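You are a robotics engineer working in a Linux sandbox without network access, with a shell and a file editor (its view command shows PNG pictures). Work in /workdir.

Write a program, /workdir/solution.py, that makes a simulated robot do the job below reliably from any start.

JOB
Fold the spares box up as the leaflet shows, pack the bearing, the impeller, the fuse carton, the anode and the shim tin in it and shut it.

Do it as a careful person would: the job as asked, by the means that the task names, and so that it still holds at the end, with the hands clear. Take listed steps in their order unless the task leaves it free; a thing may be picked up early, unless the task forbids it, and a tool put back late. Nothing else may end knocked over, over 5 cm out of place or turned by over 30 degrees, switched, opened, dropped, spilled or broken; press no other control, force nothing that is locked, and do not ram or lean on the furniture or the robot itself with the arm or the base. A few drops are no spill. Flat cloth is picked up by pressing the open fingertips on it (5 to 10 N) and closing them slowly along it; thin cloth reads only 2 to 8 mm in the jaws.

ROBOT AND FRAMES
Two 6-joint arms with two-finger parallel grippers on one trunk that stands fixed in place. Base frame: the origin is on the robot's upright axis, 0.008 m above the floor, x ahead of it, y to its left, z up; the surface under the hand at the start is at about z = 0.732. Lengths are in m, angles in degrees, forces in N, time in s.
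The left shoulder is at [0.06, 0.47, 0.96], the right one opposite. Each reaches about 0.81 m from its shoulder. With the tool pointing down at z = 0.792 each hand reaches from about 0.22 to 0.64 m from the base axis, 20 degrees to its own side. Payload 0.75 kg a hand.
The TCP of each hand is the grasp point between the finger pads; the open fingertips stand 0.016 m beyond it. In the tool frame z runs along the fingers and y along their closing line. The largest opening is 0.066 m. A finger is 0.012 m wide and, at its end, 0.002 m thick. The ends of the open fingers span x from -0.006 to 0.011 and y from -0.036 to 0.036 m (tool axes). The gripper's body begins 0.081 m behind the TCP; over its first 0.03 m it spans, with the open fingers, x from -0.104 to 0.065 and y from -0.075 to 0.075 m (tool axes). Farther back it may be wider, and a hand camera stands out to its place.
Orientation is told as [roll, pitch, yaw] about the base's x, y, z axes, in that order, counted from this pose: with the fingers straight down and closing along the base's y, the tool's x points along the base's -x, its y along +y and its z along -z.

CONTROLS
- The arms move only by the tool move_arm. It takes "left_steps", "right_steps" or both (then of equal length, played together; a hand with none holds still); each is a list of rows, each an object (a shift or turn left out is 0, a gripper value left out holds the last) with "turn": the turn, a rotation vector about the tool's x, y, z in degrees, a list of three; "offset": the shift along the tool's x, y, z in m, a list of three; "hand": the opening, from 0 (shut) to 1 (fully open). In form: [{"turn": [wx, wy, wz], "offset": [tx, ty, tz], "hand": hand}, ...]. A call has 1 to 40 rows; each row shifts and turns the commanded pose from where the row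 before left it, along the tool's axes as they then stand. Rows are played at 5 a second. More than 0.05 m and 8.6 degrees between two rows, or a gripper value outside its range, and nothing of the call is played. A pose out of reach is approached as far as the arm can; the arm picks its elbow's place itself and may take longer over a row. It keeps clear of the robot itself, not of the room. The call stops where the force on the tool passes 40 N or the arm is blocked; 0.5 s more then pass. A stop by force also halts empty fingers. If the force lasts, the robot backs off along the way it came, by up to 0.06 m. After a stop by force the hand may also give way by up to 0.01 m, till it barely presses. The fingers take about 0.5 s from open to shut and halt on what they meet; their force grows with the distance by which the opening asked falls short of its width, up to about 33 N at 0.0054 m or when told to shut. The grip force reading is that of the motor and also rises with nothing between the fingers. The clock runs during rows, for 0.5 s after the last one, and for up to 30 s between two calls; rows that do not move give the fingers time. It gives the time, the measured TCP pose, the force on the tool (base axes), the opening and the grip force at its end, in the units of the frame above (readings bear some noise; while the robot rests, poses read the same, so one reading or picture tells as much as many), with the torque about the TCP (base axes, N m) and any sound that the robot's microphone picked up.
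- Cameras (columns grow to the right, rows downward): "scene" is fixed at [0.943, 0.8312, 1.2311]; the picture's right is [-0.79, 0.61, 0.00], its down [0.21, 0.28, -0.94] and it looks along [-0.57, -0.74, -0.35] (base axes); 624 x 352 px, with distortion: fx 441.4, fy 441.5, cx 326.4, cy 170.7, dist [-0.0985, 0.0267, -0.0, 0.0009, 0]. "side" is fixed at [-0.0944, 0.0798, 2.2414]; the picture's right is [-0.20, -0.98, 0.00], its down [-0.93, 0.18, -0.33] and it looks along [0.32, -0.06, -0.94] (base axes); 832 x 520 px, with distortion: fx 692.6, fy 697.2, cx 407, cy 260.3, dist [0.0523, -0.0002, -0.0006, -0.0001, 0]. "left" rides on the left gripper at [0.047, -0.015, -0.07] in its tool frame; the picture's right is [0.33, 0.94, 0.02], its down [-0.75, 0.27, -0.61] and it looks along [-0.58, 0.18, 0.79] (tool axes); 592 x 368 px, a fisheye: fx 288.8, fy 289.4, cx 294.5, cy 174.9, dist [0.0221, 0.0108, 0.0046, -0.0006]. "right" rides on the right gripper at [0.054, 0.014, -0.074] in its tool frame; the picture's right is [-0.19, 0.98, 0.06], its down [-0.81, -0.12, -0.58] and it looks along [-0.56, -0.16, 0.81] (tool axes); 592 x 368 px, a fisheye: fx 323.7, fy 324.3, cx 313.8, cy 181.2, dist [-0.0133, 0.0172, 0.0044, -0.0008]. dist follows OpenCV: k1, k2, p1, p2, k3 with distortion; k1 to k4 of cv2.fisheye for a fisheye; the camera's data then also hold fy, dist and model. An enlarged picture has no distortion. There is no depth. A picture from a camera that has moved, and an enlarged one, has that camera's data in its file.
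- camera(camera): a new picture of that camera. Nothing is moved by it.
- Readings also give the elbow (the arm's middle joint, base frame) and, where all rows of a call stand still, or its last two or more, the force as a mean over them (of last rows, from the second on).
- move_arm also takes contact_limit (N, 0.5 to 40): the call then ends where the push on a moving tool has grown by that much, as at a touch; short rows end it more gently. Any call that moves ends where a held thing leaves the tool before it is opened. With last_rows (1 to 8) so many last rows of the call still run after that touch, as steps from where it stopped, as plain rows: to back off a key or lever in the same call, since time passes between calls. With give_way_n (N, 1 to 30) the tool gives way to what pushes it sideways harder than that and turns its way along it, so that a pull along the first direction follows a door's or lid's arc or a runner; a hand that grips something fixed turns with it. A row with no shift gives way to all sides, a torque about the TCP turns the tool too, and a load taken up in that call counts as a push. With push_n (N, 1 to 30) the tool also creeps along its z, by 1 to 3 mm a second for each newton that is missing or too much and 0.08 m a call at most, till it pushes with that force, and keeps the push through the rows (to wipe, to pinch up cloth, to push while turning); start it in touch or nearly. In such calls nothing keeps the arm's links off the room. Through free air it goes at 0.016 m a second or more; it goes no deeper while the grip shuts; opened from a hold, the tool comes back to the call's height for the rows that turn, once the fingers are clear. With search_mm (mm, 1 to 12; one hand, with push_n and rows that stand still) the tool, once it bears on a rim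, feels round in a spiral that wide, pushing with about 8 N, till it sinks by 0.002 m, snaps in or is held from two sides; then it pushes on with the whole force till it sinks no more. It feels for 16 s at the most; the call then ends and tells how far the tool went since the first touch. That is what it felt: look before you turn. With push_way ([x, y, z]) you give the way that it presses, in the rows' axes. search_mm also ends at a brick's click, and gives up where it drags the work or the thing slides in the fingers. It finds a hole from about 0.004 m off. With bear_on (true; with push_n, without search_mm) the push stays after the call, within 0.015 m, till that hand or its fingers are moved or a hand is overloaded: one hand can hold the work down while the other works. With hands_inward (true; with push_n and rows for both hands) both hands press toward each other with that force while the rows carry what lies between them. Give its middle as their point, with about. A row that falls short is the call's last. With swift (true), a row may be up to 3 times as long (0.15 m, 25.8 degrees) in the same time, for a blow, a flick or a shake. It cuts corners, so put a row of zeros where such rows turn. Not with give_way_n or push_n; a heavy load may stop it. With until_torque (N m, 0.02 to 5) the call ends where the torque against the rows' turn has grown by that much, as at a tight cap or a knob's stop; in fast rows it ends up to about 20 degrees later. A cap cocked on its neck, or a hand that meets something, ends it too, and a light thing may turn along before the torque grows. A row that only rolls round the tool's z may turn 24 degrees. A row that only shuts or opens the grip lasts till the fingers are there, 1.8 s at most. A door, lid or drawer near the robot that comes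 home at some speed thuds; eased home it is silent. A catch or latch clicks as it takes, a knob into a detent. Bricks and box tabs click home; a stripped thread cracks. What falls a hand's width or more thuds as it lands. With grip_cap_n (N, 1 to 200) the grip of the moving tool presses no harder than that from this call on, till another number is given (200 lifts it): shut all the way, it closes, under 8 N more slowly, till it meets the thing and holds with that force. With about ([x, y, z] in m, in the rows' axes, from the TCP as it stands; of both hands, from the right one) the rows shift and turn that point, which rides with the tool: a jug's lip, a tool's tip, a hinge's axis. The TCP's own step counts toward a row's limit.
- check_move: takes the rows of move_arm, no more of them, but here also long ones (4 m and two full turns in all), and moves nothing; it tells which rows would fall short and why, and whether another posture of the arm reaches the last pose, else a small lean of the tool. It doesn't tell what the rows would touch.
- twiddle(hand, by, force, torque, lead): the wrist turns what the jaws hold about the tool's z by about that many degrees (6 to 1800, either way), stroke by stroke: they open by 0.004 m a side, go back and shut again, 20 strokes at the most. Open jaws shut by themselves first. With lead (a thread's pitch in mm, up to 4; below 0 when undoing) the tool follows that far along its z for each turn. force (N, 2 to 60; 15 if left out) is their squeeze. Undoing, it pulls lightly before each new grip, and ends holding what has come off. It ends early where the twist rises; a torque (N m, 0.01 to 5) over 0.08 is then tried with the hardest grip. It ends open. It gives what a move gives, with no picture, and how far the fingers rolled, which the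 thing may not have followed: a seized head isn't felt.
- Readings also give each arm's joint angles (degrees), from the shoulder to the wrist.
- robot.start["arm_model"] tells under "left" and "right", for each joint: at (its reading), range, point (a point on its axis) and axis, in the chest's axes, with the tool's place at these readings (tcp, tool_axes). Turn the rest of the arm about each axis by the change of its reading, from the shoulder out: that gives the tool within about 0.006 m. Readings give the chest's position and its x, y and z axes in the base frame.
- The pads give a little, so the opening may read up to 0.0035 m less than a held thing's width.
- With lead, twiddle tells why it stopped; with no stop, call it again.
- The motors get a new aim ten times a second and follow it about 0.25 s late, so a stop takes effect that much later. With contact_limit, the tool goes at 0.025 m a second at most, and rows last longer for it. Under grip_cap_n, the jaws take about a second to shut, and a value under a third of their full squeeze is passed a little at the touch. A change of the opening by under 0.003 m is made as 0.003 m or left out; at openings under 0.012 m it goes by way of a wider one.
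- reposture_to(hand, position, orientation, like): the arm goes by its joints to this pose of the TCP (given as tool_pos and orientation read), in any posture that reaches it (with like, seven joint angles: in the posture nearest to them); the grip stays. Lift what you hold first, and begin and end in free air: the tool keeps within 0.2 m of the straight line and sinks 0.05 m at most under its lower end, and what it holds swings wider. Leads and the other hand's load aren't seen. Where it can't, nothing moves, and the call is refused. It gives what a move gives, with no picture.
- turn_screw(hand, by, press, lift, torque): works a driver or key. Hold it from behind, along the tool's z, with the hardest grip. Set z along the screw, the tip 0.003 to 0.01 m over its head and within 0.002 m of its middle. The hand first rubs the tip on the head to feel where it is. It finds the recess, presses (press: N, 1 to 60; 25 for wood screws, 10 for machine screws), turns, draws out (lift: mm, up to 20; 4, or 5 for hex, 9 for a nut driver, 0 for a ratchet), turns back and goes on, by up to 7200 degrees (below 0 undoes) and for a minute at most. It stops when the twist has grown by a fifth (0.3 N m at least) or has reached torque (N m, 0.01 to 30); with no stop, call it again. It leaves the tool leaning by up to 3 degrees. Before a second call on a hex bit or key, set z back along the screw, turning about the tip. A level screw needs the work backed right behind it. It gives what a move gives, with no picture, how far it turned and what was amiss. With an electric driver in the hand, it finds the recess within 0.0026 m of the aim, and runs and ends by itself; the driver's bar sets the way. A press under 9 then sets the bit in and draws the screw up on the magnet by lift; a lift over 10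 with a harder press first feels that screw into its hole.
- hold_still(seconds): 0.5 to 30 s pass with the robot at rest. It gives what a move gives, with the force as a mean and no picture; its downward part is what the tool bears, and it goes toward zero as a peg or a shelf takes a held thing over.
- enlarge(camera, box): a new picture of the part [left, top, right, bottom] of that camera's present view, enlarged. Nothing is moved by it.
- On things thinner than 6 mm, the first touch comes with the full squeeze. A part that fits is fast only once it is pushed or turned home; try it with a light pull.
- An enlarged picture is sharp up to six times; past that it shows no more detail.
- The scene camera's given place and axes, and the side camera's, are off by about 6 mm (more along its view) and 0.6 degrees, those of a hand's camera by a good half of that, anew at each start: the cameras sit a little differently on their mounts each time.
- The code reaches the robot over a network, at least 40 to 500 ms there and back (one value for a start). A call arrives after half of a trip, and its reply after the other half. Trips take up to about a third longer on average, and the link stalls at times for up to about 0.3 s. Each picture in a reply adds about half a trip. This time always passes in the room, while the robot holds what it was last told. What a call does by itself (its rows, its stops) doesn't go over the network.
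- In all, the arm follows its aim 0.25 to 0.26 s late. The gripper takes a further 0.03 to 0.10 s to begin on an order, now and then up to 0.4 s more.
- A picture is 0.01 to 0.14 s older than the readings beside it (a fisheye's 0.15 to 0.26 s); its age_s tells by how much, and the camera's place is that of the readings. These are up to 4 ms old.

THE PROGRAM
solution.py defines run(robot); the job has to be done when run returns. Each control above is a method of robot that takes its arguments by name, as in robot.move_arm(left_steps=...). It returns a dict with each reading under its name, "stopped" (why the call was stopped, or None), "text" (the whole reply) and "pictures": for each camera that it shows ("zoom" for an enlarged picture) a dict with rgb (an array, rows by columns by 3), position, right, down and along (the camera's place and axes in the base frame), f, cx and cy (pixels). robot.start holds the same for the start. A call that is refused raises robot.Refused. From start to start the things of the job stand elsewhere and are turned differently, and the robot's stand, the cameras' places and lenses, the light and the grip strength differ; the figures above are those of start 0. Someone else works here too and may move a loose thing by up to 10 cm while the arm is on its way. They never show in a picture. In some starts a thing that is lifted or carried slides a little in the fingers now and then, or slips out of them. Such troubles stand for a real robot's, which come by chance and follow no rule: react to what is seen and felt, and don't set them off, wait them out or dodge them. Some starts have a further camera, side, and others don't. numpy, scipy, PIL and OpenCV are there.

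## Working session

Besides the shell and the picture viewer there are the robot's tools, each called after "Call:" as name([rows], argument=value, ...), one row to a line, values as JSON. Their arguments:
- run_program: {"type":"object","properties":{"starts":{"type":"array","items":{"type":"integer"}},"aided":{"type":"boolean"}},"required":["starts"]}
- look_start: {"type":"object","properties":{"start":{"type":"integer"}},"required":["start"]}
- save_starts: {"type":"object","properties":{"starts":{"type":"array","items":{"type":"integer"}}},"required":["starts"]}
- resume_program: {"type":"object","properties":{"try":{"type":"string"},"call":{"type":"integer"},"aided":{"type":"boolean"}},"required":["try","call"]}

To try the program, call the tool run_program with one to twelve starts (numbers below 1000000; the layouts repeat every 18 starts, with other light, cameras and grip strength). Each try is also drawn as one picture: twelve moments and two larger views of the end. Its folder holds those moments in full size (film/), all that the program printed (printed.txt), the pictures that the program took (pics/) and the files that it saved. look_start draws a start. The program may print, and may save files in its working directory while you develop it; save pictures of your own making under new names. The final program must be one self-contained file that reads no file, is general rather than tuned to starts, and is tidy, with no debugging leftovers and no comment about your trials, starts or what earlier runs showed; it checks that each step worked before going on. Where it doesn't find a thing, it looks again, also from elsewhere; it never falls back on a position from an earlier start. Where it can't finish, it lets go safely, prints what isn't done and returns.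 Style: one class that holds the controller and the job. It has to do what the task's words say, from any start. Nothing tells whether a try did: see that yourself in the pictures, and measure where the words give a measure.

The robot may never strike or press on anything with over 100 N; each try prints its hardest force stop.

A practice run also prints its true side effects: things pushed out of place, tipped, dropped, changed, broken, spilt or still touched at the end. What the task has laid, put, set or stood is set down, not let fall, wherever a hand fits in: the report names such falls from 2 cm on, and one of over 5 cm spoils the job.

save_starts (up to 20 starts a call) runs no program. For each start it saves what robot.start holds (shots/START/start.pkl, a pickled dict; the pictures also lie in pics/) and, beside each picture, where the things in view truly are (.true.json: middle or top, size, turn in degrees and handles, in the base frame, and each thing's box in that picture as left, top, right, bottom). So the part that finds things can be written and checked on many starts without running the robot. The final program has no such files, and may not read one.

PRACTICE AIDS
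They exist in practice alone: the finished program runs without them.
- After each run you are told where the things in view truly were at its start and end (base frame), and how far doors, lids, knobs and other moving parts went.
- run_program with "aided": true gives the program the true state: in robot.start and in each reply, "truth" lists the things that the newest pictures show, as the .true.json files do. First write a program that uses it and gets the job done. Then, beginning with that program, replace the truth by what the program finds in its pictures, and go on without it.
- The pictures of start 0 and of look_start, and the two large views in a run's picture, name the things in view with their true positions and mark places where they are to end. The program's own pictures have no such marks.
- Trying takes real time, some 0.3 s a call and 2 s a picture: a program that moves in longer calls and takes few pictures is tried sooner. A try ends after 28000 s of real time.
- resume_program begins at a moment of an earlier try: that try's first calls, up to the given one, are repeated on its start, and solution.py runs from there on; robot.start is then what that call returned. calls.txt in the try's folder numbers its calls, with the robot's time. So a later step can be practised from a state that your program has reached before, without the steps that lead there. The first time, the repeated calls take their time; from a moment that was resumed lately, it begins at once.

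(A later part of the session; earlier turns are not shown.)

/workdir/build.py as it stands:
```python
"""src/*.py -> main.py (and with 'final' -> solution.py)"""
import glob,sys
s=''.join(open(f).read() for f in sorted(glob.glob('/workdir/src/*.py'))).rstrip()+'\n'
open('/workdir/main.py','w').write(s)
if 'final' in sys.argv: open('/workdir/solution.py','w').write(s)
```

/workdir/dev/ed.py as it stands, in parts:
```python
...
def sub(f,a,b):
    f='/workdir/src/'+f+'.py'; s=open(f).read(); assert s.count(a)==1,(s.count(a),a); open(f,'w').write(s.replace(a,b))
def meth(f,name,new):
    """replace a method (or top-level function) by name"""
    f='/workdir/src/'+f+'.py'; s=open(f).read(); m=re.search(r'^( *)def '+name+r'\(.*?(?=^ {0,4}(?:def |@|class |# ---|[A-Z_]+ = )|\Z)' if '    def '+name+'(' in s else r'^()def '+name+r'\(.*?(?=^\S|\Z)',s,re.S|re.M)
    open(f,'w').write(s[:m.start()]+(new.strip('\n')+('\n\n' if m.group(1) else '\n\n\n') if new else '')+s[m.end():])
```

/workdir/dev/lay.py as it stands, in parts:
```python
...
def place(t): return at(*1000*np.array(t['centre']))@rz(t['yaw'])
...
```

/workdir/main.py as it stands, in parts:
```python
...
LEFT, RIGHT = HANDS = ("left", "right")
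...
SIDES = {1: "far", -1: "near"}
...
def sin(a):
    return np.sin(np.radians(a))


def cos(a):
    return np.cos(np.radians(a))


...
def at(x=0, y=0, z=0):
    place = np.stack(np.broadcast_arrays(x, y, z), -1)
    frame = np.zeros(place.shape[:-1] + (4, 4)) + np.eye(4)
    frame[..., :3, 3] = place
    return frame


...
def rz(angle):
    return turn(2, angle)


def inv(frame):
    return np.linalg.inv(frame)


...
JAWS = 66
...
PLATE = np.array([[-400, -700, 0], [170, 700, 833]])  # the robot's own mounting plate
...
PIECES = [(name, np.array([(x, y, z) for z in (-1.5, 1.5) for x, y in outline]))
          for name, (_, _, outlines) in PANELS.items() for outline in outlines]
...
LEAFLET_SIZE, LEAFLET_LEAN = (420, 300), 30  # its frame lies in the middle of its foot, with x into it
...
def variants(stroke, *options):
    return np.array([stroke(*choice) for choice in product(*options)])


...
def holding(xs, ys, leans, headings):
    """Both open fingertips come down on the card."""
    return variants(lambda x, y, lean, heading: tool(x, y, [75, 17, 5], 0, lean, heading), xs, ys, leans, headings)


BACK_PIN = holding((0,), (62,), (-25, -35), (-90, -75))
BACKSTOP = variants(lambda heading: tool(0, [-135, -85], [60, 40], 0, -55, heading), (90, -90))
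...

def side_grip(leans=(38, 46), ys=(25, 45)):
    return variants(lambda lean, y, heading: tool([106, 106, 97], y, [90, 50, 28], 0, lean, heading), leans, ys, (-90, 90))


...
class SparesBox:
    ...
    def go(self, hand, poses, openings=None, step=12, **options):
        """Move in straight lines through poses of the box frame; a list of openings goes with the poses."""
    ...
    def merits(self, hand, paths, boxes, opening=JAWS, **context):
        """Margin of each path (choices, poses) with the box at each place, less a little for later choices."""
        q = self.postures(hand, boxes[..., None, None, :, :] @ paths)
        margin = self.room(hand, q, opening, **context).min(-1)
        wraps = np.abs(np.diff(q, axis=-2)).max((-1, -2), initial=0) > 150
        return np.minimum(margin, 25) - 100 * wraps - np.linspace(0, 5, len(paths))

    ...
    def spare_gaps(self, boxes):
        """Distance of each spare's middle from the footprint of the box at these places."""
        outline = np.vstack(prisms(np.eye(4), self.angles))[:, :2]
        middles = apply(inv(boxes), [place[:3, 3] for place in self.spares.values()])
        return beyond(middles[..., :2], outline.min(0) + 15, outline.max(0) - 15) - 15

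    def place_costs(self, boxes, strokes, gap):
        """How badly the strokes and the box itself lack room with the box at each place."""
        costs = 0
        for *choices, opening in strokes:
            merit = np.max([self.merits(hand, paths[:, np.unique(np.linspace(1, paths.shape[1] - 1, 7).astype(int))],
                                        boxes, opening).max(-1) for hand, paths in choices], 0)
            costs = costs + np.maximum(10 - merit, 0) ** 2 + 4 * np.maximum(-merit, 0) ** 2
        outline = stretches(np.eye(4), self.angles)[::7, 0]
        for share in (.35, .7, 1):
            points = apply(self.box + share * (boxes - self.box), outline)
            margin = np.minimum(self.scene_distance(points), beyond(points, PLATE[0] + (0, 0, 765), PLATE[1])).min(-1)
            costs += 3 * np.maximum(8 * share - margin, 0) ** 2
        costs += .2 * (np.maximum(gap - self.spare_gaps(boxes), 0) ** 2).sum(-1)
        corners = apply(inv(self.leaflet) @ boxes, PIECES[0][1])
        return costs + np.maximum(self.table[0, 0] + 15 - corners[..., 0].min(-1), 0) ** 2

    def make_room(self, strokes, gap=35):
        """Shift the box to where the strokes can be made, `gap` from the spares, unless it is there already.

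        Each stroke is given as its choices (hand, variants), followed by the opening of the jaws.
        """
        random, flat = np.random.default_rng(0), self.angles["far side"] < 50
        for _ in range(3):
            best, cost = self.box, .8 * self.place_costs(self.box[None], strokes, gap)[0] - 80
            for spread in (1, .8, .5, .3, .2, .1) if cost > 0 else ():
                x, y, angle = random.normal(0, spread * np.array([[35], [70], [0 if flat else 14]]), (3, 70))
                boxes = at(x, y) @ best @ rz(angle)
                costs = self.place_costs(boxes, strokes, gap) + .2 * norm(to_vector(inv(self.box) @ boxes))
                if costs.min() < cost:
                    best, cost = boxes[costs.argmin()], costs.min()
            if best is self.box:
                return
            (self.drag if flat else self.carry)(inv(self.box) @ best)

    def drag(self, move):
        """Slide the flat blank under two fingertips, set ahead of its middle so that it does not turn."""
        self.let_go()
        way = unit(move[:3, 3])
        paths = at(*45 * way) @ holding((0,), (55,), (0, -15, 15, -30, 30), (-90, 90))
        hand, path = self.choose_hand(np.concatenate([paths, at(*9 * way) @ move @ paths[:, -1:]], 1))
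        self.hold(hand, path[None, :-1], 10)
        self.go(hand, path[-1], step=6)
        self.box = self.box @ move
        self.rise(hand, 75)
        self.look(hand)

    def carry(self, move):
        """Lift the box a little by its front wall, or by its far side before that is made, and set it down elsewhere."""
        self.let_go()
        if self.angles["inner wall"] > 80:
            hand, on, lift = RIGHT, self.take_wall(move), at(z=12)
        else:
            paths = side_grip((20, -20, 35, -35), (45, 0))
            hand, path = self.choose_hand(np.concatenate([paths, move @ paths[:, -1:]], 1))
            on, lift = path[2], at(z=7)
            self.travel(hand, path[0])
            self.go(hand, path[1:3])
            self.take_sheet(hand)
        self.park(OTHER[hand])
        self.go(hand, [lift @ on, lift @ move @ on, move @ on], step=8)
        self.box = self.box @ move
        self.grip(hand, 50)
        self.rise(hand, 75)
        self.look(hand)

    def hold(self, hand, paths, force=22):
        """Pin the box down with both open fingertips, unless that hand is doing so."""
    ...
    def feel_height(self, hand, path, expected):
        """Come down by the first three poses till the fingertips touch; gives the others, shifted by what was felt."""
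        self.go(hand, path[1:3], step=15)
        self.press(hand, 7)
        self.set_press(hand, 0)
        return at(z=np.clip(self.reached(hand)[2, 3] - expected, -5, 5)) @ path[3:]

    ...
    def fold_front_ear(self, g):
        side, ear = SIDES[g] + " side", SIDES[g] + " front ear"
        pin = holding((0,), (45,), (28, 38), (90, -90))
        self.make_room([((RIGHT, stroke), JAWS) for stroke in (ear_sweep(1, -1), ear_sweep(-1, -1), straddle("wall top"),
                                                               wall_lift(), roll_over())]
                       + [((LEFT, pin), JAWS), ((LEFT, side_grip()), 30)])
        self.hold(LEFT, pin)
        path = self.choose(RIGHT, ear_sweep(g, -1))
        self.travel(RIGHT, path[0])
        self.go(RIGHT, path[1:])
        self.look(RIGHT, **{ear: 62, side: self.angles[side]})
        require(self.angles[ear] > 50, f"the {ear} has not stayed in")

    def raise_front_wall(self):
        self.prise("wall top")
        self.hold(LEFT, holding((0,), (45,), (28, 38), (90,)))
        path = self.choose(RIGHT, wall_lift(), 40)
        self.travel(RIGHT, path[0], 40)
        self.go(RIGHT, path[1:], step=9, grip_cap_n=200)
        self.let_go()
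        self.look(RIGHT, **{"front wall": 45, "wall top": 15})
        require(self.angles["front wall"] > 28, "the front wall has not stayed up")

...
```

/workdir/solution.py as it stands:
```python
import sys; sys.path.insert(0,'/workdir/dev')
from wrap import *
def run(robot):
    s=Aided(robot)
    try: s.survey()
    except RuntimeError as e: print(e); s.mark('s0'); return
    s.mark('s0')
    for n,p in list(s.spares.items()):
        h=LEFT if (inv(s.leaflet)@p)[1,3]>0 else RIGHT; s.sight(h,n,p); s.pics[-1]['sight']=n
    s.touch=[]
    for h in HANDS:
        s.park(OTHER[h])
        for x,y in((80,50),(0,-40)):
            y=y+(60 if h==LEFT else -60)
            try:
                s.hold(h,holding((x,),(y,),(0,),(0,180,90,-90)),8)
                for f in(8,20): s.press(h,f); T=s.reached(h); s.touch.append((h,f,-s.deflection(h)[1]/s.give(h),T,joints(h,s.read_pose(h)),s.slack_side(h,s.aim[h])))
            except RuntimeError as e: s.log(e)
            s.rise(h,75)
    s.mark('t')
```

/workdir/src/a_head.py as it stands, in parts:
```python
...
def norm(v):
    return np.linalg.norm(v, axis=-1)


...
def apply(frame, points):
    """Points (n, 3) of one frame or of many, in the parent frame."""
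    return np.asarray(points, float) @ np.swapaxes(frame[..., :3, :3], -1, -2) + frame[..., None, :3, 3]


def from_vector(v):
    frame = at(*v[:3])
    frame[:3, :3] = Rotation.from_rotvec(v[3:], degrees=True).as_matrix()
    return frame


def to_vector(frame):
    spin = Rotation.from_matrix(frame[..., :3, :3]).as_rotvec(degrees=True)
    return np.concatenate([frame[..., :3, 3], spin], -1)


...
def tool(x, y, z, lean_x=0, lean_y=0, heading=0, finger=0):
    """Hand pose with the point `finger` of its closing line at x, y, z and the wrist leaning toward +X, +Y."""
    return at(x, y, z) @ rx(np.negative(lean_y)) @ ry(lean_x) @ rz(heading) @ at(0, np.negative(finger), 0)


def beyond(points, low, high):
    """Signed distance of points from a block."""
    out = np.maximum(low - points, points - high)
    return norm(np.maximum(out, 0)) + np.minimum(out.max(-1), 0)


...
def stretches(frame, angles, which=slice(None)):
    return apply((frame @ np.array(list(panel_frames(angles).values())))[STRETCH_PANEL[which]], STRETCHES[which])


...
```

```bash
cd /workdir && cat dev/wrap.py dev/plan.py dev/fake.py dev/ed.py dev/lg; ls runs | tail -30; df -h . | tail -1
```

```text
"""dev subclass: truth logging, checkpoints"""
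import sys,pickle,time,traceback; sys.path.insert(0,'/workdir')
from main import *
import main
from PIL import Image
np.set_printoptions(suppress=True,linewidth=200,precision=1)
TN={'left side':'near side','right side':'far side','left front ear':'near front ear','right front ear':'far front ear','left back ear':'near back ear','right back ear':'far back ear','left lid wing':'near wing','right lid wing':'far wing','lid flap':'flap'}
short=lambda n:''.join(w[0] for w in n.split()) if n not in('far wing','near wing','flap') else {'far wing':'fW','near wing':'nW','flap':'fl'}[n]
class Dev(SparesBox):
    def __init__(s,robot,resume=None):
        super().__init__(robot); s.n=0; s.true={}; s.tt={}; s.cams=robot.start['pictures']
        if resume: s.__dict__.update(pickle.load(open(resume,'rb')))
        s.pics=[]; s.shots=[]; s.t0=time.time(); s.logf=open('log.txt','w'); s.eat(robot.start)
    def log(s,*a): print(*a,file=s.logf,flush=True)
    def eat(s,r):
        s.fresh={}
        for t in r.get('truth') or []:
            s.tt[t['name']]=t
            if 'now' in t: n=t['name'][11:]; s.true[TN.get(n,n)]=s.fresh[TN.get(n,n)]=t['now']
    def err(s):
        t=s.tt.get('spares box')
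        if t is None or s.box is None: return ''
        e=apply(inv(s.box),[1000*np.array(t['centre'])])[0]
        return f"@{e[0]:.0f},{e[1]:.0f},{e[2]:.0f},{t['yaw']-yaw(s.box):.0f}"+(f" tilt{t['tilt']}" if t['tilt'] else '')
    def call(s,name,**kw):
        old=dict(s.true); r=super().call(name,**kw); s.n+=1; s.eat(r)
        if name in('move_arm','reposture_to'):
            h=LEFT if 'left_steps' in kw or kw.get('hand')==LEFT else RIGHT
            fs=[f.name for f in traceback.extract_stack() if f.filename.endswith(('main.py','solution.py')) and f.name not in('call','play','run','attempt','<lambda>','work','go')]
            extra=[l[:150] for l in r['text'].split('\n') if not l.startswith(('left_','right_','left joints','right joints','time_s','chest','head pan','stops so far')) and l.strip() and 'stopped: None' not in l]
            ch=' '.join(f"{short(k)}{v:.0f}" for k,v in s.fresh.items() if abs(v-old.get(k,0))>=1.5)
            s.log(s.n,h[0],'/'.join(fs[-2:]),s.reached(h)[:3,3].round().astype(int),f"w{s.opening(h):.0f} N{r[h+'_grip_force']:.0f} P{-s.deflection(h)[1]/s.give(h):.0f}" if name=='move_arm' else 'w0 N0 P0',ch,s.err(),*extra)
        return r
    def snap(s,h):
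        p=super().snap(h); p.update(n=s.n,true=dict(s.true),tt=dict(s.tt),box=s.box,angles=dict(s.angles)); s.pics.append(p); return p
    def true_box(s):
        P=[];W=[]
        for n,p in(('back wall',(0,81.7)),('front wall',(0,-81.8)),('left side',(-96.6,0)),('right side',(96.6,0))):
            t=s.tt.get('spares box '+n)
            if TN.get(n,n) in s.fresh: P.append(p); W.append(t['pivot'][:2])
        t=s.tt['spares box']; P=np.c_[P+[(0,0)],np.zeros(len(P)+1)]; W=1000*np.array(W+[t['centre'][:2]])
        x=least_squares(lambda x:np.r_[(apply(at(x[0],x[1])@rz(x[2]),P)[:,:2]-W).ravel(),x[2]-t['yaw']],[0,0,0]).x
        return at(x[0],x[1],s.box[2,3])@rz(x[2])
    def sync(s):
        if not s.tt: return
        s.call('hold_still',seconds=.5); s.box=getattr(s,'corr',np.eye(4))@s.true_box(); s.angles.update({k:v for k,v in s.true.items() if k in PANELS})
    def old(s,f):
        d=pickle.load(open(f,'rb')); s.box=d['B'].copy(); s.box[:3,3]*=1000; s.adrift=set(); s.n=d['n']; s.cams=d['cams']
        for h in HANDS:
            for k in('zero','aim','sent'): getattr(s,k)[h]=np.degrees(d[k][h])
            s.way[h]=d['way'][h]; s.trim[h]=np.degrees(d['trim'][h][1]); s.backlash[h]=np.zeros(6)
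    def zoom(s,p=(0,50,40),half=220,cam='scene'):
        c=s.cams[cam]; P=np.array([c['right'],c['down'],c['along']])@(apply(s.box,[p])[0]-1000*np.array(c['position'])); u,v=c['cx']+c['f']*P[0]/P[2],c['cy']+c['f']*P[1]/P[2]; H,W=c['rgb'].shape[:2]; a=half/P[2]*c['f']
        s.show(s.call('enlarge',camera=cam,box=[int(max(0,u-a)),int(max(0,v-a*H/W)),int(min(W,u+a)),int(min(H,v+a*H/W))])['pictures']['zoom']['rgb'])
    def show(s,im):
        s.shots.append(cv2.resize(im,(592,368))); sheet(s.shots,'sheet.png')
    def mark(s,name):
        pickle.dump({k:v for k,v in s.__dict__.items() if k not in('robot','pics','logf','pictures','shots')},open(name+'.pkl','wb'))
        pickle.dump([{k:v for k,v in p.items() if k not in('card','top','clear')} for p in s.pics],open('pics.pkl','wb'))
        s.log('MARK',name,s.n,f"t={s.reply['time_s']:.0f} real={time.time()-s.t0:.0f}")
class Aided(Dev):
    """takes the real pictures but uses the truth"""
    def spare(s,n): t=s.tt[n]; return s.corr@at(*1000*np.array(t['centre'][:2]),s.box[2,3]-1.5)@rz(t['yaw'])
    def find_spares(s,pictures):
        s.call('hold_still',seconds=.5); s.corr=s.box@inv(s.true_box())
        for h,g in((LEFT,1),(RIGHT,-1)):
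            L=inv(s.box)@s.leaflet
            for x,y,d in((-230,350,.1),(-60,390,-.2),(120,310,-.35)): s.view(h,apply(L,[(x,g*y,0)])[0],L[:3,:3]@(d,.2*g,1),300)
            s.park(h)
        s.spares={n:s.spare(n) for n in SPARES if n in s.tt}
    def sight(s,h,n,place):
        s.view(h,(inv(s.box)@place)[:3,3],inv(s.box)[:3,:3]@(-.3,0,1),210); return s.spare(n)
    def look(s,h,**exp):
        s.angles.update(exp); s.views_of(h,next(iter(exp),'base')); s.sync()
def drive(s,first=0,last=99,tries=2):
    for i,(task,step,*args) in list(enumerate(s.steps()))[first:last]:
        for k in range(tries):
            try: step(*args); break
            except RuntimeError as e:
                s.log('FAIL',e); print(i,str(e)[:70]); s.zoom(); s.let_go(); s.look(RIGHT)
        else: s.mark('end'); return
        s.mark(f's{i}')
def load(run,k,name):
    """offline: state + pictures"""
    import glob,os
    d=glob.glob(f'/workdir/runs/{run:03d}_start{k}')[0]; s=Dev.__new__(Dev); s.__dict__.update(pickle.load(open(f'{d}/{name}.pkl','rb'))); s.logf=sys.stdout; s.__dict__.setdefault('stand',{h:np.eye(4) for h in HANDS})
    s.pics=pickle.load(open(d+'/pics.pkl','rb')); s.dir=d; return s
def overlay(s,p,box=None,angles=None):
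    im=p['rgb'].copy(); view=inv(s.camera(p))@(s.box if box is None else box)
    for c in prisms(view,s.angles if angles is None else angles):
        c=c[len(c)//2:]; pts=np.linspace(c,np.roll(c,-1,0),8,axis=1).reshape(-1,3); cv2.polylines(im,[(project(p,pts)*8).astype('i4')],True,(0,0,255),1,cv2.LINE_AA,3)
    if 'edges' in p:
        for u,v in project(p,p['edges']).round().astype(int): im[np.clip(v,0,367),np.clip(u,0,591)]=(255,0,0)
    if s.leaflet is not None:
        c=apply(inv(s.camera(p))@s.leaflet@ry(30),[(0,-210,0),(0,210,0),(0,210,300),(0,-210,300)]); pts=np.linspace(c,np.roll(c,-1,0),20,axis=1).reshape(-1,3); cv2.polylines(im,[(project(p,pts)*8).astype('i4')],True,(255,0,255),1,cv2.LINE_AA,3)
    return im
def sheet(ims,name='/tmp/m.png',n=3,scale=1):
    ims=[cv2.resize(i,None,fx=scale,fy=scale,interpolation=cv2.INTER_AREA) for i in ims]; ims+=[ims[0]*0]*(-len(ims)%n)
    Image.fromarray(np.vstack([np.hstack(ims[k:k+n]) for k in range(0,len(ims),n)])).save(name)
SURV={0:60,3:60,8:60,9:60,**{k:61 for k in(1,2,4,5,6,7,10,11,12)}}
def surv(k):
    s=load(SURV[k],k,'s0'); s.all=s.pics; s.pics=[p for p in s.pics if p['n']<=s.n]; return s
"""planning-only dry run on surveyed layouts: every step succeeds as expected"""
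from wrap import *
from fake import Fake
import os
def state(k):
    f=f'/workdir/dev/st{k}.pkl'
    if not os.path.exists(f):
        s=surv(k); P=[s.label(p) for p in s.pics if 'over_blank' in p]; tips=[s.fingertips([p for p in P if p['hand']==h]) for h in HANDS]
        s.calibrate([p for p in P if s.locate_camera(p,s.box)],tips); s.find_furniture(P); s.corr=s.box@inv(s.true_box()); s.spares={n:Aided.spare(s,n) for n in SPARES if n in s.tt}
        pickle.dump({n:getattr(s,n) for n in'box leaflet table spares zero stand mount seats corr colours'.split()},open(f,'wb'))
    return pickle.load(open(f,'rb'))
class Dry(SparesBox):
    def look(s,h,**e): s.angles.update(e)
    def sight(s,h,n,p): return p
    def opening(s,h): return max(super().opening(h),s.least)
    def deflection(s,h): return np.array([0,-s.trim[h],0,0,0,0])
    def grip(s,h,o,f=200):
        super().grip(h,o,f); return 60 if o==53 else 30 if f in(25,14,5) else 5.5
    def seat_tabs(s): s.clicks=2
    def say(s,t): print(t,*s.box[:2,3].round().astype(int),round(yaw(s.box)),f'g{s.spare_gaps(s.box).min():.0f} l{s.scene_distance(np.vstack(prisms(s.box,s.angles))).min():.0f}',end=' ')
    def drag(s,m): super().drag(m); s.say(f'{s.i}>')
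    def carry(s,m): super().carry(m); s.say(f'{s.i}>>')
    def choose(s,h,P,o=JAWS):
        p=super().choose(h,P,o); m=s.merits(h,p[None],s.box,o,alone=False)[0]
        if m<2: print(f'[{s.i}{h[0]} {m:.0f}]',end=' ')
        return p
if __name__=='__main__':
  for k in map(int,sys.argv[2:] or sorted(SURV)):
    s=Dry(Fake(k)); s.least=0; s.__dict__.update(state(k)); t=time.time(); s.say(f'{k}:')
    for h in HANDS: s.anchor(h,joints(h,HOME[h]))
    for s.i,(task,step,*a) in list(enumerate(s.steps()))[1:int(sys.argv[1])]:
        if a and a[0] in SPARES and a[0] not in s.spares: continue
        try: step(*a)
        except RuntimeError as e: print('!!',s.i,str(e)[-14:],end=' '); s.let_go()
    print(f'T{s.robot.t:.0f} cpu{time.time()-t:.0f}',flush=True)
"""kinematic stand-in for the robot (no physics): replays hand pictures rendered from the model"""
import sys,os,pickle; sys.path.insert(0,'/workdir/dev')
from wrap import *
class Fake:
    class Refused(Exception): pass
    def __init__(s,k=9):
        s.start=pickle.load(open(f'/workdir/shots/{k}/start.pkl','rb')); s.start['text']=''; b=SparesBox(s); s.T={h:b.read_pose(h)@inv(TCP_TO_HAND) for h in HANDS}; s.w={h:.066 for h in HANDS}; s.seat={}; s.t=0; s.least=.0055
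        for h in HANDS:
            p=s.start['pictures'][h]; C=at(*1000*np.array(p['position'])); C[:3,:3]=np.column_stack([p['right'],p['down'],p['along']]); s.seat[h]=inv(s.T[h])@C
        s.box=at(381,-103,742.6)@rz(20.6)
    def state(s):
        r={'text':'','stopped':None,'time_s':s.t,'pictures':{}}
        for h in HANDS:
            r.update({h+'_tool_pos':s.T[h][:3,3]/1000,h+'_orientation':Rotation.from_matrix((s.T[h]@ry(180))[:3,:3]).as_euler('xyz',degrees=True),h+'_opening':max(s.w[h],s.least),h+'_grip_force':10,h+'_force':[0,0,0]})
        return r
    def reposture_to(s,hand,position,orientation,like=None):
        a,b,c=orientation; s.T[hand]=at(*1000*np.array(position))@rz(c)@ry(b)@rx(a)@ry(180); return s.state()
    def move_arm(s,left_steps=None,right_steps=None,**kw):
        s.least=.03 if kw.get('grip_cap_n') in(25,14,5) else .0055 if 'grip_cap_n' in kw else s.least
        for h,rows in((LEFT,left_steps),(RIGHT,right_steps)):
            assert rows is None or 1<=len(rows)<=40
            for r in rows or []:
                assert norm(np.array(r['offset']))<.05 and norm(np.array(r['turn']))<8.6
                s.T[h]=s.T[h]@from_vector(np.r_[1000*np.array(r['offset']),r['turn']]); s.w[h]=.066*r.get('hand',s.w[h]/.066); s.t+=.2
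        s.t+=.8; return s.state()
    def hold_still(s,seconds): return s.state()
    def enlarge(s,camera,box): return {'text':'','pictures':{'zoom':s.start['pictures'][camera]}}
    def camera(s,camera):
        p=dict(s.start['pictures'][camera]); C=s.T[camera]@s.seat[camera]; v,u=np.mgrid[:368,:592]
        d=outside(rays(p,np.c_[u.ravel(),v.ravel()]),prisms(inv(C)@s.box,{})).reshape(368,592)*p['f']; a=np.clip(.5-d,0,1)[...,None]
        p.update(rgb=(a*[200,150,100]+(1-a)*[90,120,95]).astype('u1'),position=C[:3,3]/1000,right=C[:3,0],down=C[:3,1],along=C[:3,2]); r=s.state(); r['pictures']={camera:p}; return r
if __name__=='__main__':
    import runpy; os.makedirs('/tmp/dry',exist_ok=True); os.chdir('/tmp/dry'); runpy.run_path('/workdir/solution.py')['run'](Fake())
"""tiny editing helpers"""
import re
def sub(f,a,b):
    f='/workdir/src/'+f+'.py'; s=open(f).read(); assert s.count(a)==1,(s.count(a),a); open(f,'w').write(s.replace(a,b))
def meth(f,name,new):
    """replace a method (or top-level function) by name"""
    f='/workdir/src/'+f+'.py'; s=open(f).read(); m=re.search(r'^( *)def '+name+r'\(.*?(?=^ {0,4}(?:def |@|class |# ---|[A-Z_]+ = )|\Z)' if '    def '+name+'(' in s else r'^()def '+name+r'\(.*?(?=^\S|\Z)',s,re.S|re.M)
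    open(f,'w').write(s[:m.start()]+(new.strip('\n')+('\n\n' if m.group(1) else '\n\n\n') if new else '')+s[m.end():])
#!/usr/bin/env python3
# lg RUN START [from to] [regex]: compact log; box error only when it changes
import sys,re
a=sys.argv; lo,hi=(int(a[3]),int(a[4])) if len(a)>4 else (0,99999); last=None; n=0
for l in open(f'/workdir/runs/{int(a[1]):03d}_start{a[2]}/log.txt'):
    l=re.sub(r'stops so far: \d+, the hardest at \d+ N','',l); l=re.sub(r'stopped in row.*held.*','(lost)',l); l=re.sub(r' \(\w+ hand\): the force on the tool passed its limit at (\d+ N).*',r' \1',l)
    l=re.sub(r'(left|right) joints allow.*?(?=stopped|heard|$)','',l); l=re.sub(r'head pan[^]]*\]','',l); l=re.sub(r' +',' ',l).replace('[ ','[').strip(); m=re.match(r'\d+',l); n=int(m[0]) if m else n
    e=re.search(r' @(\S+)',l); moved=False
    if e:
        v=[float(x) for x in e[1].split(',')]; moved=last is None or max(abs(x-y) for x,y in zip(v,last))>1.5
        if moved: last=v
        else: l=l.replace(e[0],'')
    if re.search(r'(travel|anchor|rise) \[[^]]*\] w\d+ N\S+ P\S+$',l) or not lo<=n<=hi: continue
    if len(a)>5 and not re.search(a[5],l): continue
    print(l[:140])
046_start9
047_start9
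048_start9
049_start9
050_start9
051_start9
052_start0
052_start14
052_start3
052_start8
053_start9
054_start9
055_start9
056_start9
057_start9
058_start9
059_start9
060_start0
060_start3
060_start8
060_start9
061_start1
061_start10
061_start11
061_start12
061_start2
061_start4
061_start5
061_start6
061_start7
/dev/vda        252G  3.0G   79G   4% /
```

View /workdir/dev/top.png

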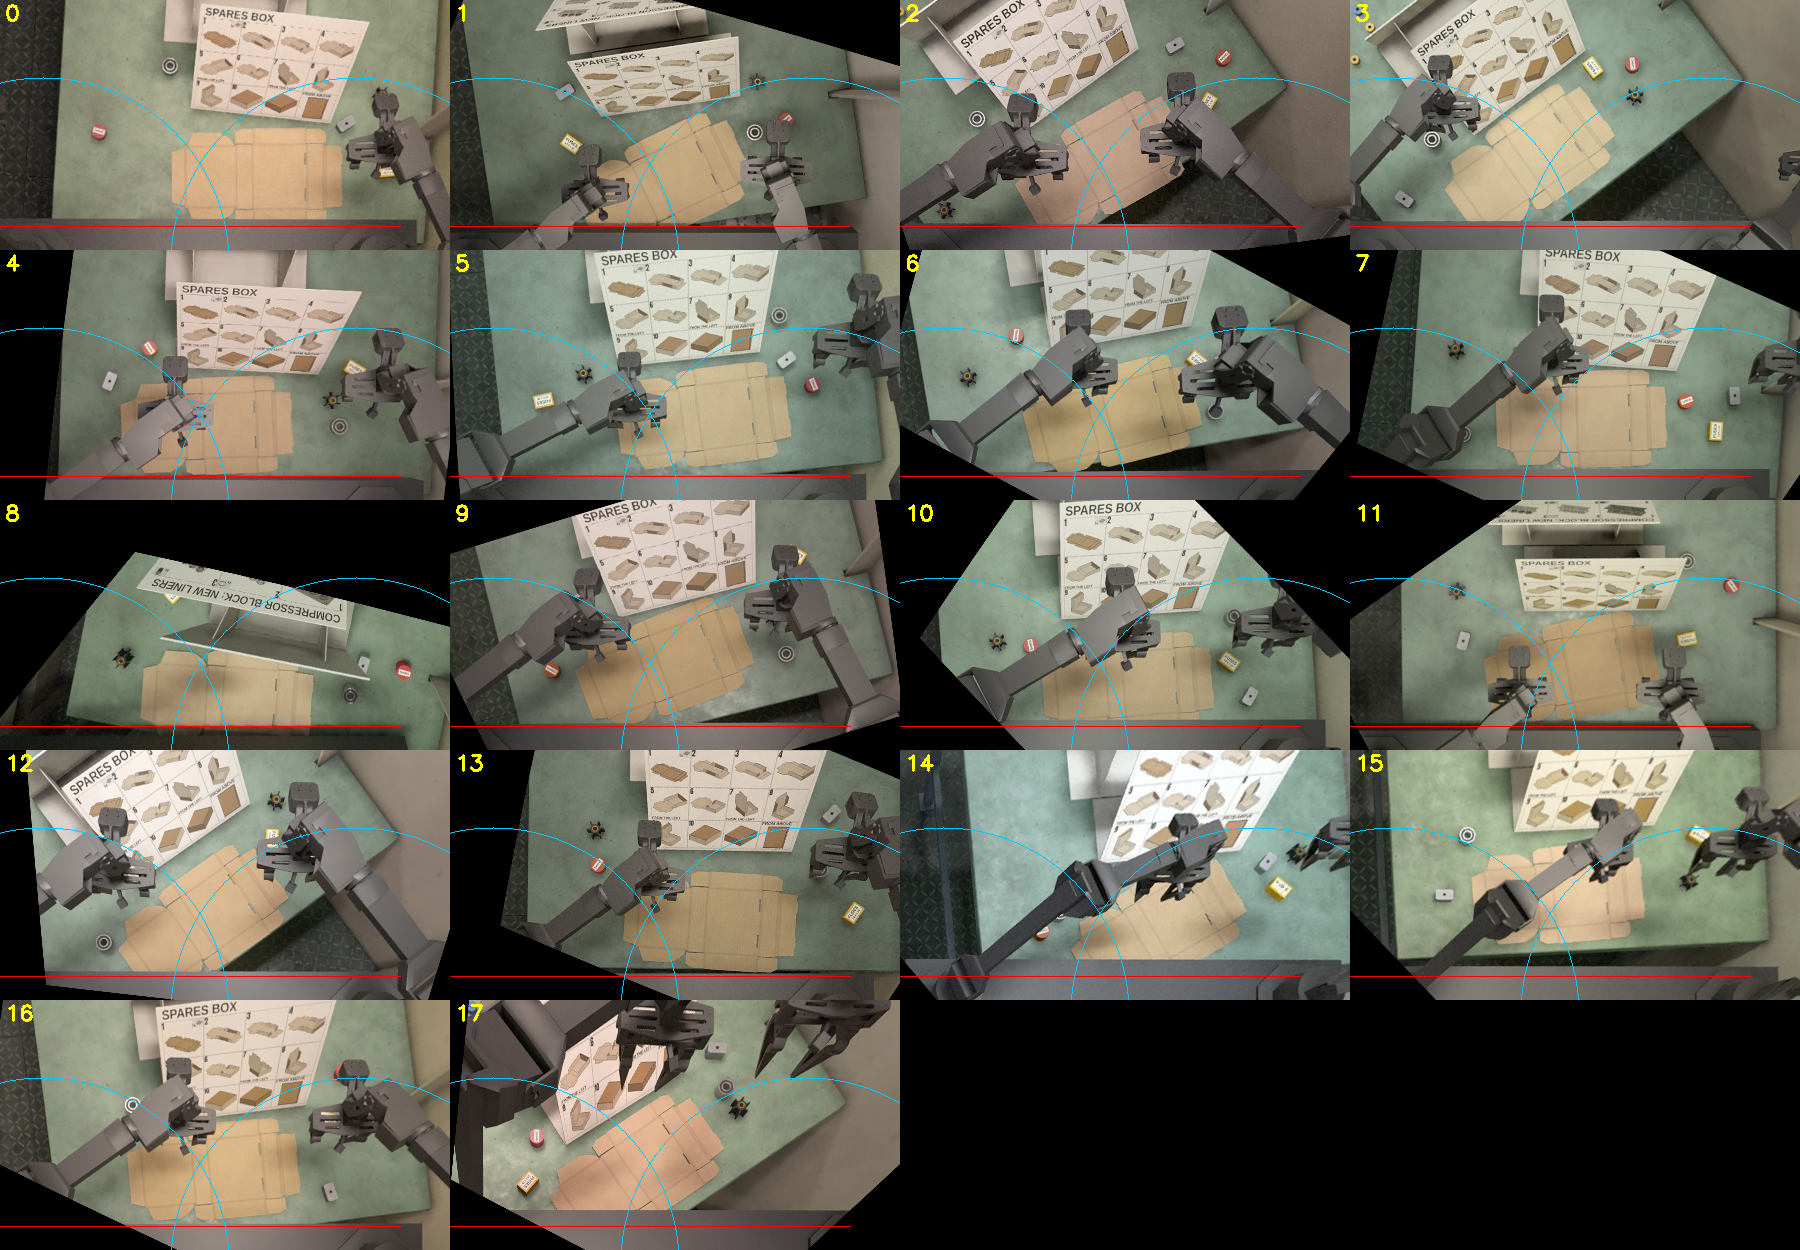

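```bash
cd /workdir/dev && time python3 plan.py 8 1 4 8
```

```text
1: 328 -113 26 g58 l28 2>> 329 -114 38 g56 l30 3>> 351 -104 28 g56 l29 !! 5  the left hand T222 cpu4
4: 330 -87 2 g29 l7 !! 2 the right hand 3>> 371 -76 -3 g27 l5 [3r -2] [6l 1] [6r -7] T198 cpu6
8: 251 -145 -4 g58 l40 2>> 345 -33 -38 g-15 l8 !! 2 the right hand [3r -0] 3>> 387 34 -16 g-90 l11 [3r -9] [4r 0] [5r 1] !! 6 the right hand T213 cpu7
real	0m16.931s
user	0m16.620s
sys	0m0.512s
```

```bash
cd /workdir && for k in 0 3 8 9; do echo "== $k"; dev/lg 60 $k 0 9999 'prise|FAIL|MARK' | grep -v travel | cut -c1-90 | head -60; done
```

```text
== 0
MARK s0 75 t=198 real=147
108 r prise/press [113 0 -3] w66 N0 P19
109 r prise/grip [116 0 -3] w56 N8 P16 @4,7,-2,0
110 r fold_side/prise [104 -1 15] w49 N0 P11 fs10 @-1,5,-2,0
111 r prise/grip [104 -2 17] w54 N0 P1 @-3,5,-2,0
FAIL the far side has not stayed up
MARK s1 180 t=463 real=354
215 r prise/press [-120 -4 -3] w66 N0 P21
216 r prise/grip [-118 -4 -3] w57 N10 P20 @1,7,-2,0
217 r fold_side/prise [-109 -4 15] w47 N0 P18 ns10
218 r prise/grip [-109 -3 17] w51 N0 P7 @3,7,-2,0
219 r fold_side/prise [-119 -2 2] w66 N0 P8 @6,8,-2,0
MARK s2 237 t=627 real=488
FAIL stopped in row 16 40 N
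FAIL stopped in row 16 41 N
MARK end 330 t=869 real=664
== 3
MARK s0 77 t=209 real=163
110 l prise/press [116 23 -1] w65 N0 P27
111 l prise/grip [122 23 -2] w53 N4 P25 @3,0,-4,-0
112 l prise/grip [119 23 -1] w59 N0 P14
121 l prise/press [115 22 0] w65 N0 P25
122 l prise/grip [120 22 -1] w53 N1 P24
123 l prise/grip [117 22 0] w59 N0 P10
132 l prise/press [116 22 -1] w66 N0 P22
133 l prise/grip [115 22 -1] w63 N10 P25
134 l fold_side/prise [110 23 18] w52 N5 P17 fs49
135 l prise/grip [111 24 19] w56 N0 P10 fs22 @-1,1,-4,-0
136 l fold_side/prise [118 22 3] w66 N0 P9 @-4,0,-4,-0
FAIL there is no room for the right hand
FAIL there is no room for the right hand
MARK end 194 t=453 real=375
== 8
MARK s0 75 t=230 real=168
99 r prise/press [113 0 -1] w66 N0 P23
100 r prise/grip [116 0 -2] w58 N10 P22
101 r fold_side/prise [104 0 15] w47 N0 P15 fs16 @-1,-0,-0,-1
102 r prise/grip [103 -1 17] w52 N0 P5 @-3,-1,-0,-1
103 r fold_side/prise [115 -1 3] w66 N0 P6 @-5,-2,-0,-1
MARK s1 121 t=355 real=278
155 l prise/press [-120 2 0] w66 N0 P21
156 l prise/grip [-120 2 0] w58 N10 P22 @-2,-1,-0,-0
157 l fold_side/prise [-109 2 17] w49 N0 P17 ns15
158 l prise/grip [-110 1 19] w54 N0 P9 @-0,-1,-0,-0
159 l fold_side/prise [-120 0 4] w66 N0 P9 @3,-2,-0,1
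MARK s2 177 t=495 real=424
FAIL stopped in row 14 40 N
MARK s3 223 t=605 real=520
MARK s4 245 t=664 real=570
250 r prise/press [-22 -158 -2] w66 N0 P22
251 r prise/grip [-22 -158 -2] w58 N10 P23 @1,-2,-0,1
252 r raise_front_wall/prise [-21 -149 17] w52 N7 P21 iw30 wt19 @2,-0,-0,1
253 r prise/grip [-20 -149 18] w56 N0 P10 wt4 iw10 @3,2,-0,1
254 r raise_front_wall/prise [-20 -158 3] w65 N0 P11 @3,5,-0,1
263 r prise/press [-23 -158 -1] w65 N0 P24
264 r prise/grip [-22 -162 -2] w55 N7 P29
265 r raise_front_wall/prise [-20 -149 16] w49 N0 P19 iw12 @3,3,-0,0
266 r prise/grip [-20 -148 17] w53 N0 P8 @4,5,-0,0
276 r prise/press [-24 -158 -1] w65 N0 P20
277 r prise/grip [-24 -155 -1] w57 N10 P19
278 r raise_front_wall/prise [-23 -146 16] w48 N0 P17 iw19 wt2 fw-2 @1,10,1,1
279 r prise/grip [-23 -144 18] w53 N0 P6 @2,14,1,0
281 r prise/rise [-22 -157 76] w66 N0 P-6 wt3 @1,12,1,0
289 r prise/press [-23 -157 -2] w66 N0 P24
290 r prise/grip [-22 -159 -2] w56 N9 P29 @3,-4,-0,-0
291 r raise_front_wall/prise [-21 -149 15] w50 N0 P18 iw43 wt17 @3,-1,-0,1
292 r prise/grip [-20 -150 17] w55 N0 P8 iw19 wt5
293 r raise_front_wall/prise [-20 -158 1] w65 N0 P7 @4,2,-0,1
302 r prise/press [-22 -158 1] w65 N2 P31
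303 r prise/grip [-22 -163 0] w55 N1 P6 stopped in row 1 48 N
FAIL stopped in row 1 48 N
314 r prise/press [-21 -158 -2] w66 N0 P24
315 r prise/grip [-21 -157 -2] w53 N0 P20 @2,-4,-0,-0
316 r prise/grip [-21 -156 -2] w58 N0 P12 @3,-2,-0,-0
325 r prise/press [-20 -158 -1] w66 N0 P26
326 r prise/grip [-20 -163 -2] w55 N9 P31 @2,-2,-0,-0
FAIL the right hand does not reach
MARK end 333 t=862 real=730
== 9
MARK s0 81 t=232 real=170
114 r prise/press [114 -20 -2] w66 N0 P22
115 r prise/grip [115 -20 -4] w61 N10 P19 @2,2,-3,0
116 r fold_side/prise [105 -21 13] w48 N0 P3 fs22 @-3,2,-3,0 (lost)
117 l fold_side/prise [99 502 265] w66 N0 P-2 (lost)
121 r prise/grip [103 -21 15] w52 N0 P-3 @-6,3,-3,0
122 r fold_side/prise [121 -18 12] w66 N0 P4 @-8,4,-3,0
MARK s1 141 t=368 real=290
FAIL there is no room for the right hand
211 r prise/press [-120 -23 -4] w66 N0 P12
212 r prise/grip [-120 -23 -4] w54 N6 P15 @1,2,-3,1
213 r prise/grip [-120 -23 -4] w60 N0 P-1 @3,2,-3,1
222 r prise/press [-116 -20 5] w66 N0 P5
223 r prise/grip [-116 -19 6] w53 N0 P3
224 r prise/grip [-116 -19 6] w58 N0 P-5
233 r prise/press [-117 -18 7] w66 N0 P4
234 r prise/grip [-117 -18 7] w53 N0 P3
235 r prise/grip [-117 -18 7] w59 N0 P-4
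244 r prise/press [-117 -18 7] w66 N0 P4
245 r prise/grip [-118 -19 5] w54 N0 P3
246 r prise/grip [-118 -20 4] w60 N0 P-6
255 r prise/press [-112 -15 12] w66 N0 P4
256 r prise/grip [-112 -15 11] w53 N0 P3
257 r prise/grip [-113 -15 11] w59 N0 P-6
266 r prise/press [-113 -15 15] w66 N0 P5
267 r prise/grip [-113 -15 13] w54 N0 P2
268 r prise/grip [-114 -16 13] w60 N0 P-7
FAIL the near side does not come off the top
MARK end 280 t=667 real=497
```

```bash
cd /workdir/dev && cat > /tmp/e1.py <<'EOF'
import sys; sys.path.insert(0,'/workdir/dev')
from ed import *
meth('e_job','place_costs','''
    def off_leaflet(self, boxes):
        """These places of the box, drawn back by as much as it would touch the leaflet."""
        x, y, z = np.moveaxis(apply(inv(self.leaflet) @ boxes, stretches(np.eye(4), self.angles)[::5, 0]), -1, 0)
        into = (x + 7 - z * sin(LEAFLET_LEAN) / cos(LEAFLET_LEAN)) * (np.abs(y) < LEAFLET_SIZE[0] / 2 + 12)
        return self.leaflet @ at(-into.max(-1).clip(0)) @ inv(self.leaflet) @ boxes

    def route(self, move):
        """Stages of a move of the box that pass the leaflet."""
        stages = np.array([from_vector(share * to_vector(move)) for share in np.linspace(.1, 1, 10)])
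        return inv(self.box) @ self.off_leaflet(self.box @ stages)

    def place_costs(self, boxes, strokes, gap):
        """How badly the strokes and the box itself lack room with the box at each place."""
        costs = .2 * norm(to_vector(inv(self.box) @ boxes))
        for *choices, opening in strokes:
            merit = np.max([self.merits(hand, paths[:, np.unique(np.linspace(1, paths.shape[1] - 1, 7).astype(int))],
                                        boxes, opening).max(-1) for hand, paths in choices], 0)
            costs += np.maximum(10 - merit, 0) ** 2 + 4 * np.maximum(-merit, 0) ** 2
        points = apply(boxes, stretches(np.eye(4), self.angles)[::7, 0])
        costs += 3 * np.maximum(8 - beyond(points, PLATE[0] + (0, 0, 765), PLATE[1]).min(-1), 0) ** 2
        costs += .2 * (np.maximum(gap - self.spare_gaps(boxes), 0) ** 2).sum(-1)
        corners = apply(inv(self.leaflet) @ boxes, PIECES[0][1])
        return costs + np.maximum(self.table[0, 0] + 15 - corners[..., 0].min(-1), 0) ** 2
''')
meth('e_job','make_room','''
    def make_room(self, strokes, gap=35):
        """Shift the box to where the strokes can be made, `gap` from the spares, unless it is there already.

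        Each stroke is given as its choices (hand, variants), followed by the opening of the jaws.
        """
        random, flat = np.random.default_rng(0), self.angles["far side"] < 50
        for _ in range(3):
            boxes = self.box[None]
            costs = self.place_costs(boxes, strokes, gap)
            worthwhile = .8 * costs[0] - 80
            for spread in (1.2, .8, .6, .4, .25, .15, .1) if worthwhile > 0 else ():
                x, y, angle = random.normal(0, spread * np.array([[35], [70], [0 if flat else 14]]), (3, 90))
                more = self.off_leaflet(at(x, y) @ random.choice(boxes[costs.argsort()[:5]], 90) @ rz(angle))
                boxes, costs = np.r_[boxes, more], np.r_[costs, self.place_costs(more, strokes, gap)]
            if costs.min() > worthwhile:
                return
            (self.drag if flat else self.carry)(inv(self.box) @ boxes[costs.argmin()])
''')
sub('e_job','''        self.go(hand, path[-1], step=6)
        self.box = self.box @ move''','''        self.go(hand, at(*9 * way) @ self.route(move) @ path[-2], step=6)
        self.box = self.box @ move''')
sub('e_job','self.go(hand, [lift @ on, lift @ move @ on, move @ on], step=8)','self.go(hand, [lift @ on, *(lift @ self.route(move) @ on), move @ on], step=8)')
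sub('e_job','''        pin = holding((0,), (45,), (28, 38), (90, -90))
''','')
sub('e_job','((LEFT, pin), JAWS)','((LEFT, FRONT_PIN), JAWS)')
sub('e_job','self.hold(LEFT, pin)','self.hold(LEFT, FRONT_PIN)')
sub('e_job','self.hold(LEFT, holding((0,), (45,), (28, 38), (90,)))','self.hold(LEFT, FRONT_PIN)')
sub('e_job','''        self.go(RIGHT, path[1:], step=9, grip_cap_n=200)''','''        self.go(RIGHT, self.feel_height(RIGHT, path, 0), step=9, grip_cap_n=200)''')
sub('a_strokes','BACK_PIN = ','FRONT_PIN = holding((0, 25, -25), (50,), (28, 38), (90, -90))\nBACK_PIN = ')
EOF
python3 /tmp/e1.py && cd .. && python3 build.py && cd dev && time (python3 plan.py 8 0 1 2 3 4 5 6 > /tmp/p1.txt & python3 plan.py 8 7 8 9 10 11 12; wait; cat /tmp/p1.txt)
```

```text
7: 348 -158 2 g56 l1 [1r 1] [2r -2] 2>> 396 -96 -1 g34 l6 [3r -2] 3>> 333 -114 26 g34 l3 [6r 1] T278 cpu5
8: 251 -145 -4 g58 l40 2>> 348 -74 -22 g-31 l8 [2r -6] 2>> 405 46 -40 g-13 l36 !! 3 the right hand !! 4 the right hand [5l 1] [5r -1] !! 6  the left hand T188 cpu8
9: 378 -106 20 g60 l3 1> 367 -118 20 g67 l14 T221 cpu3
10: 298 -155 4 g26 l51 2>> 317 -132 39 g34 l2 3>> 335 -151 27 g31 l8 [3r 1] [6r -3] T270 cpu8
11: 346 -138 10 g46 l3 2>> 323 -138 39 g93 l2 3>> 334 -146 27 g92 l12 T269 cpu5
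12: 371 -60 36 g20 l53 1> 346 -77 36 g21 l82 2>> 363 -77 41 g35 l97 3>> 364 -60 23 g34 l35 T271 cpu8
0: 318 -247 -1 g16 l14 1> 305 -219 -1 g46 l27 [2r -3] 2>> 395 -107 -4 g79 l6 !! 3  the left hand !! 4  the left hand !! 6  the left hand T193 cpu7
1: 328 -113 26 g58 l28 2>> 332 -112 36 g56 l29 3>> 340 -111 31 g55 l33 T253 cpu5
2: 391 -65 29 g101 l57 1> 389 -31 29 g131 l39 T209 cpu3
3: 413 9 35 g58 l10 1> 370 55 35 g51 l16 2>> 368 57 27 g56 l45 [2l -2] 3>> 355 38 19 g41 l27 T292 cpu6
4: 330 -87 2 g29 l7 [2l -9] 2>> 386 -57 -2 g6 l6 [2r 1] !! 3  the left hand !! 4  the left hand !! 6  the left hand T174 cpu7
5: 363 -233 7 g7 l20 1> 356 -207 7 g34 l23 2>> 363 -206 23 g60 l27 T255 cpu5
6: 364 -114 13 g25 l60 3>> 362 -106 17 g38 l97 T260 cpu4
real	0m37.258s
user	1m10.105s
sys	0m3.515s
```

```bash
cd /workdir/dev && cat > /tmp/e1.py <<'EOF'
import sys; sys.path.insert(0,'/workdir/dev')
from ed import *
meth('a_strokes','side_grip','''
def side_grip(leans=(38, 46), ys=(25, 45), sides=(1,)):
    return variants(lambda lean, y, heading, g: tool(g * np.array([106, 106, 97]), y, [90, 50, 28], 0, lean, heading),
                    leans, ys, (-90, 90), sides)
''')
sub('e_job','paths = side_grip((20, -20, 35, -35), (45, 0))','paths = side_grip((20, -20, 35, -35), (45, 0), [g for g in SIDES if self.angles[SIDES[g] + " side"] > 50])')
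sub('e_job','by its far side before','by a side before')
EOF
python3 /tmp/e1.py && cd .. && python3 build.py && cd dev && time (python3 plan.py 20 0 1 2 3 4 5 6 > /tmp/p1.txt & python3 plan.py 20 7 8 9 10 11 12; wait; cat /tmp/p1.txt)
```

```text
7: 348 -158 2 g56 l1 [1r 1] [2r -2] 2>> 396 -96 -1 g34 l6 3>> 333 -114 26 g34 l3 [6r 1] 8>> 361 -79 6 g23 l34 T673 cpu16
8: 251 -145 -4 g58 l40 2>> 348 -74 -22 g-31 l8 [2r -6] 2>> 405 46 -40 g-13 l36 !! 3 the right hand !! 4 the right hand [5l 1] [5r -1] !! 6  the left hand [8l -3] 8>> 328 -88 -8 g-3 l30 T602 cpu27
9: 378 -106 20 g60 l3 1> 367 -118 20 g67 l14 8>> 370 -67 6 g33 l22 14>> 369 -69 1 g92 l42 T634 cpu15
10: 298 -155 4 g26 l51 2>> 317 -132 39 g34 l2 3>> 335 -151 27 g31 l8 [3r 1] [6r -3] 8>> 368 -79 7 g-48 l7 [9l 1] 14>> 359 -118 3 g75 l36 T697 cpu25
11: 346 -138 10 g46 l3 2>> 323 -138 39 g93 l2 3>> 334 -146 27 g92 l12 8>> 338 -79 -9 g15 l13 T689 cpu22
12: 371 -60 36 g20 l53 1> 346 -77 36 g21 l82 2>> 363 -77 41 g35 l97 3>> 364 -60 23 g34 l35 8>> 330 71 1 g-63 l10 [8l -1] [9l -5] 14>> 358 -19 14 g74 l63 T719 cpu25
0: 318 -247 -1 g16 l14 1> 305 -219 -1 g46 l27 [2r -3] 2>> 395 -107 -4 g79 l6 3>> 344 41 25 g76 l4 [3l -2] [5l -2] [6r -2] 8>> 361 -61 -4 g35 l43 T713 cpu18
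1: 328 -113 26 g58 l28 2>> 332 -112 36 g56 l29 3>> 340 -111 31 g55 l33 8>> 337 -85 -5 g-13 l15 [9l -3] T647 cpu23
2: 391 -65 29 g101 l57 1> 389 -31 29 g131 l39 8>> 382 -71 13 g104 l5 [12l -2] [12l -5] 14>> 394 -63 22 g192 l94 T632 cpu21
3: 413 9 35 g58 l10 1> 370 55 35 g51 l16 2>> 368 57 27 g56 l45 [2l -2] 3>> 355 38 19 g41 l27 8>> 379 -75 12 g83 l5 [12l -3] [12l -3] 14>> 394 -65 21 g136 l94 T719 cpu23
4: 330 -87 2 g29 l7 [2l -9] 2>> 386 -57 -2 g6 l6 [2r 1] 3>> 330 56 25 g74 l3 [3l -1] [5l -1] [6r -8] 8>> 358 -70 -5 g23 l13 T673 cpu19
5: 363 -233 7 g7 l20 1> 356 -207 7 g34 l23 2>> 363 -206 23 g60 l27 8>> 382 -62 8 g-2 l28 14>> 377 -64 18 g75 l22 T690 cpu22
6: 364 -114 13 g25 l60 3>> 362 -106 17 g38 l97 8>> 364 -69 1 g94 l44 T676 cpu14
real	2m20.528s
user	4m21.322s
sys	0m8.046s
```

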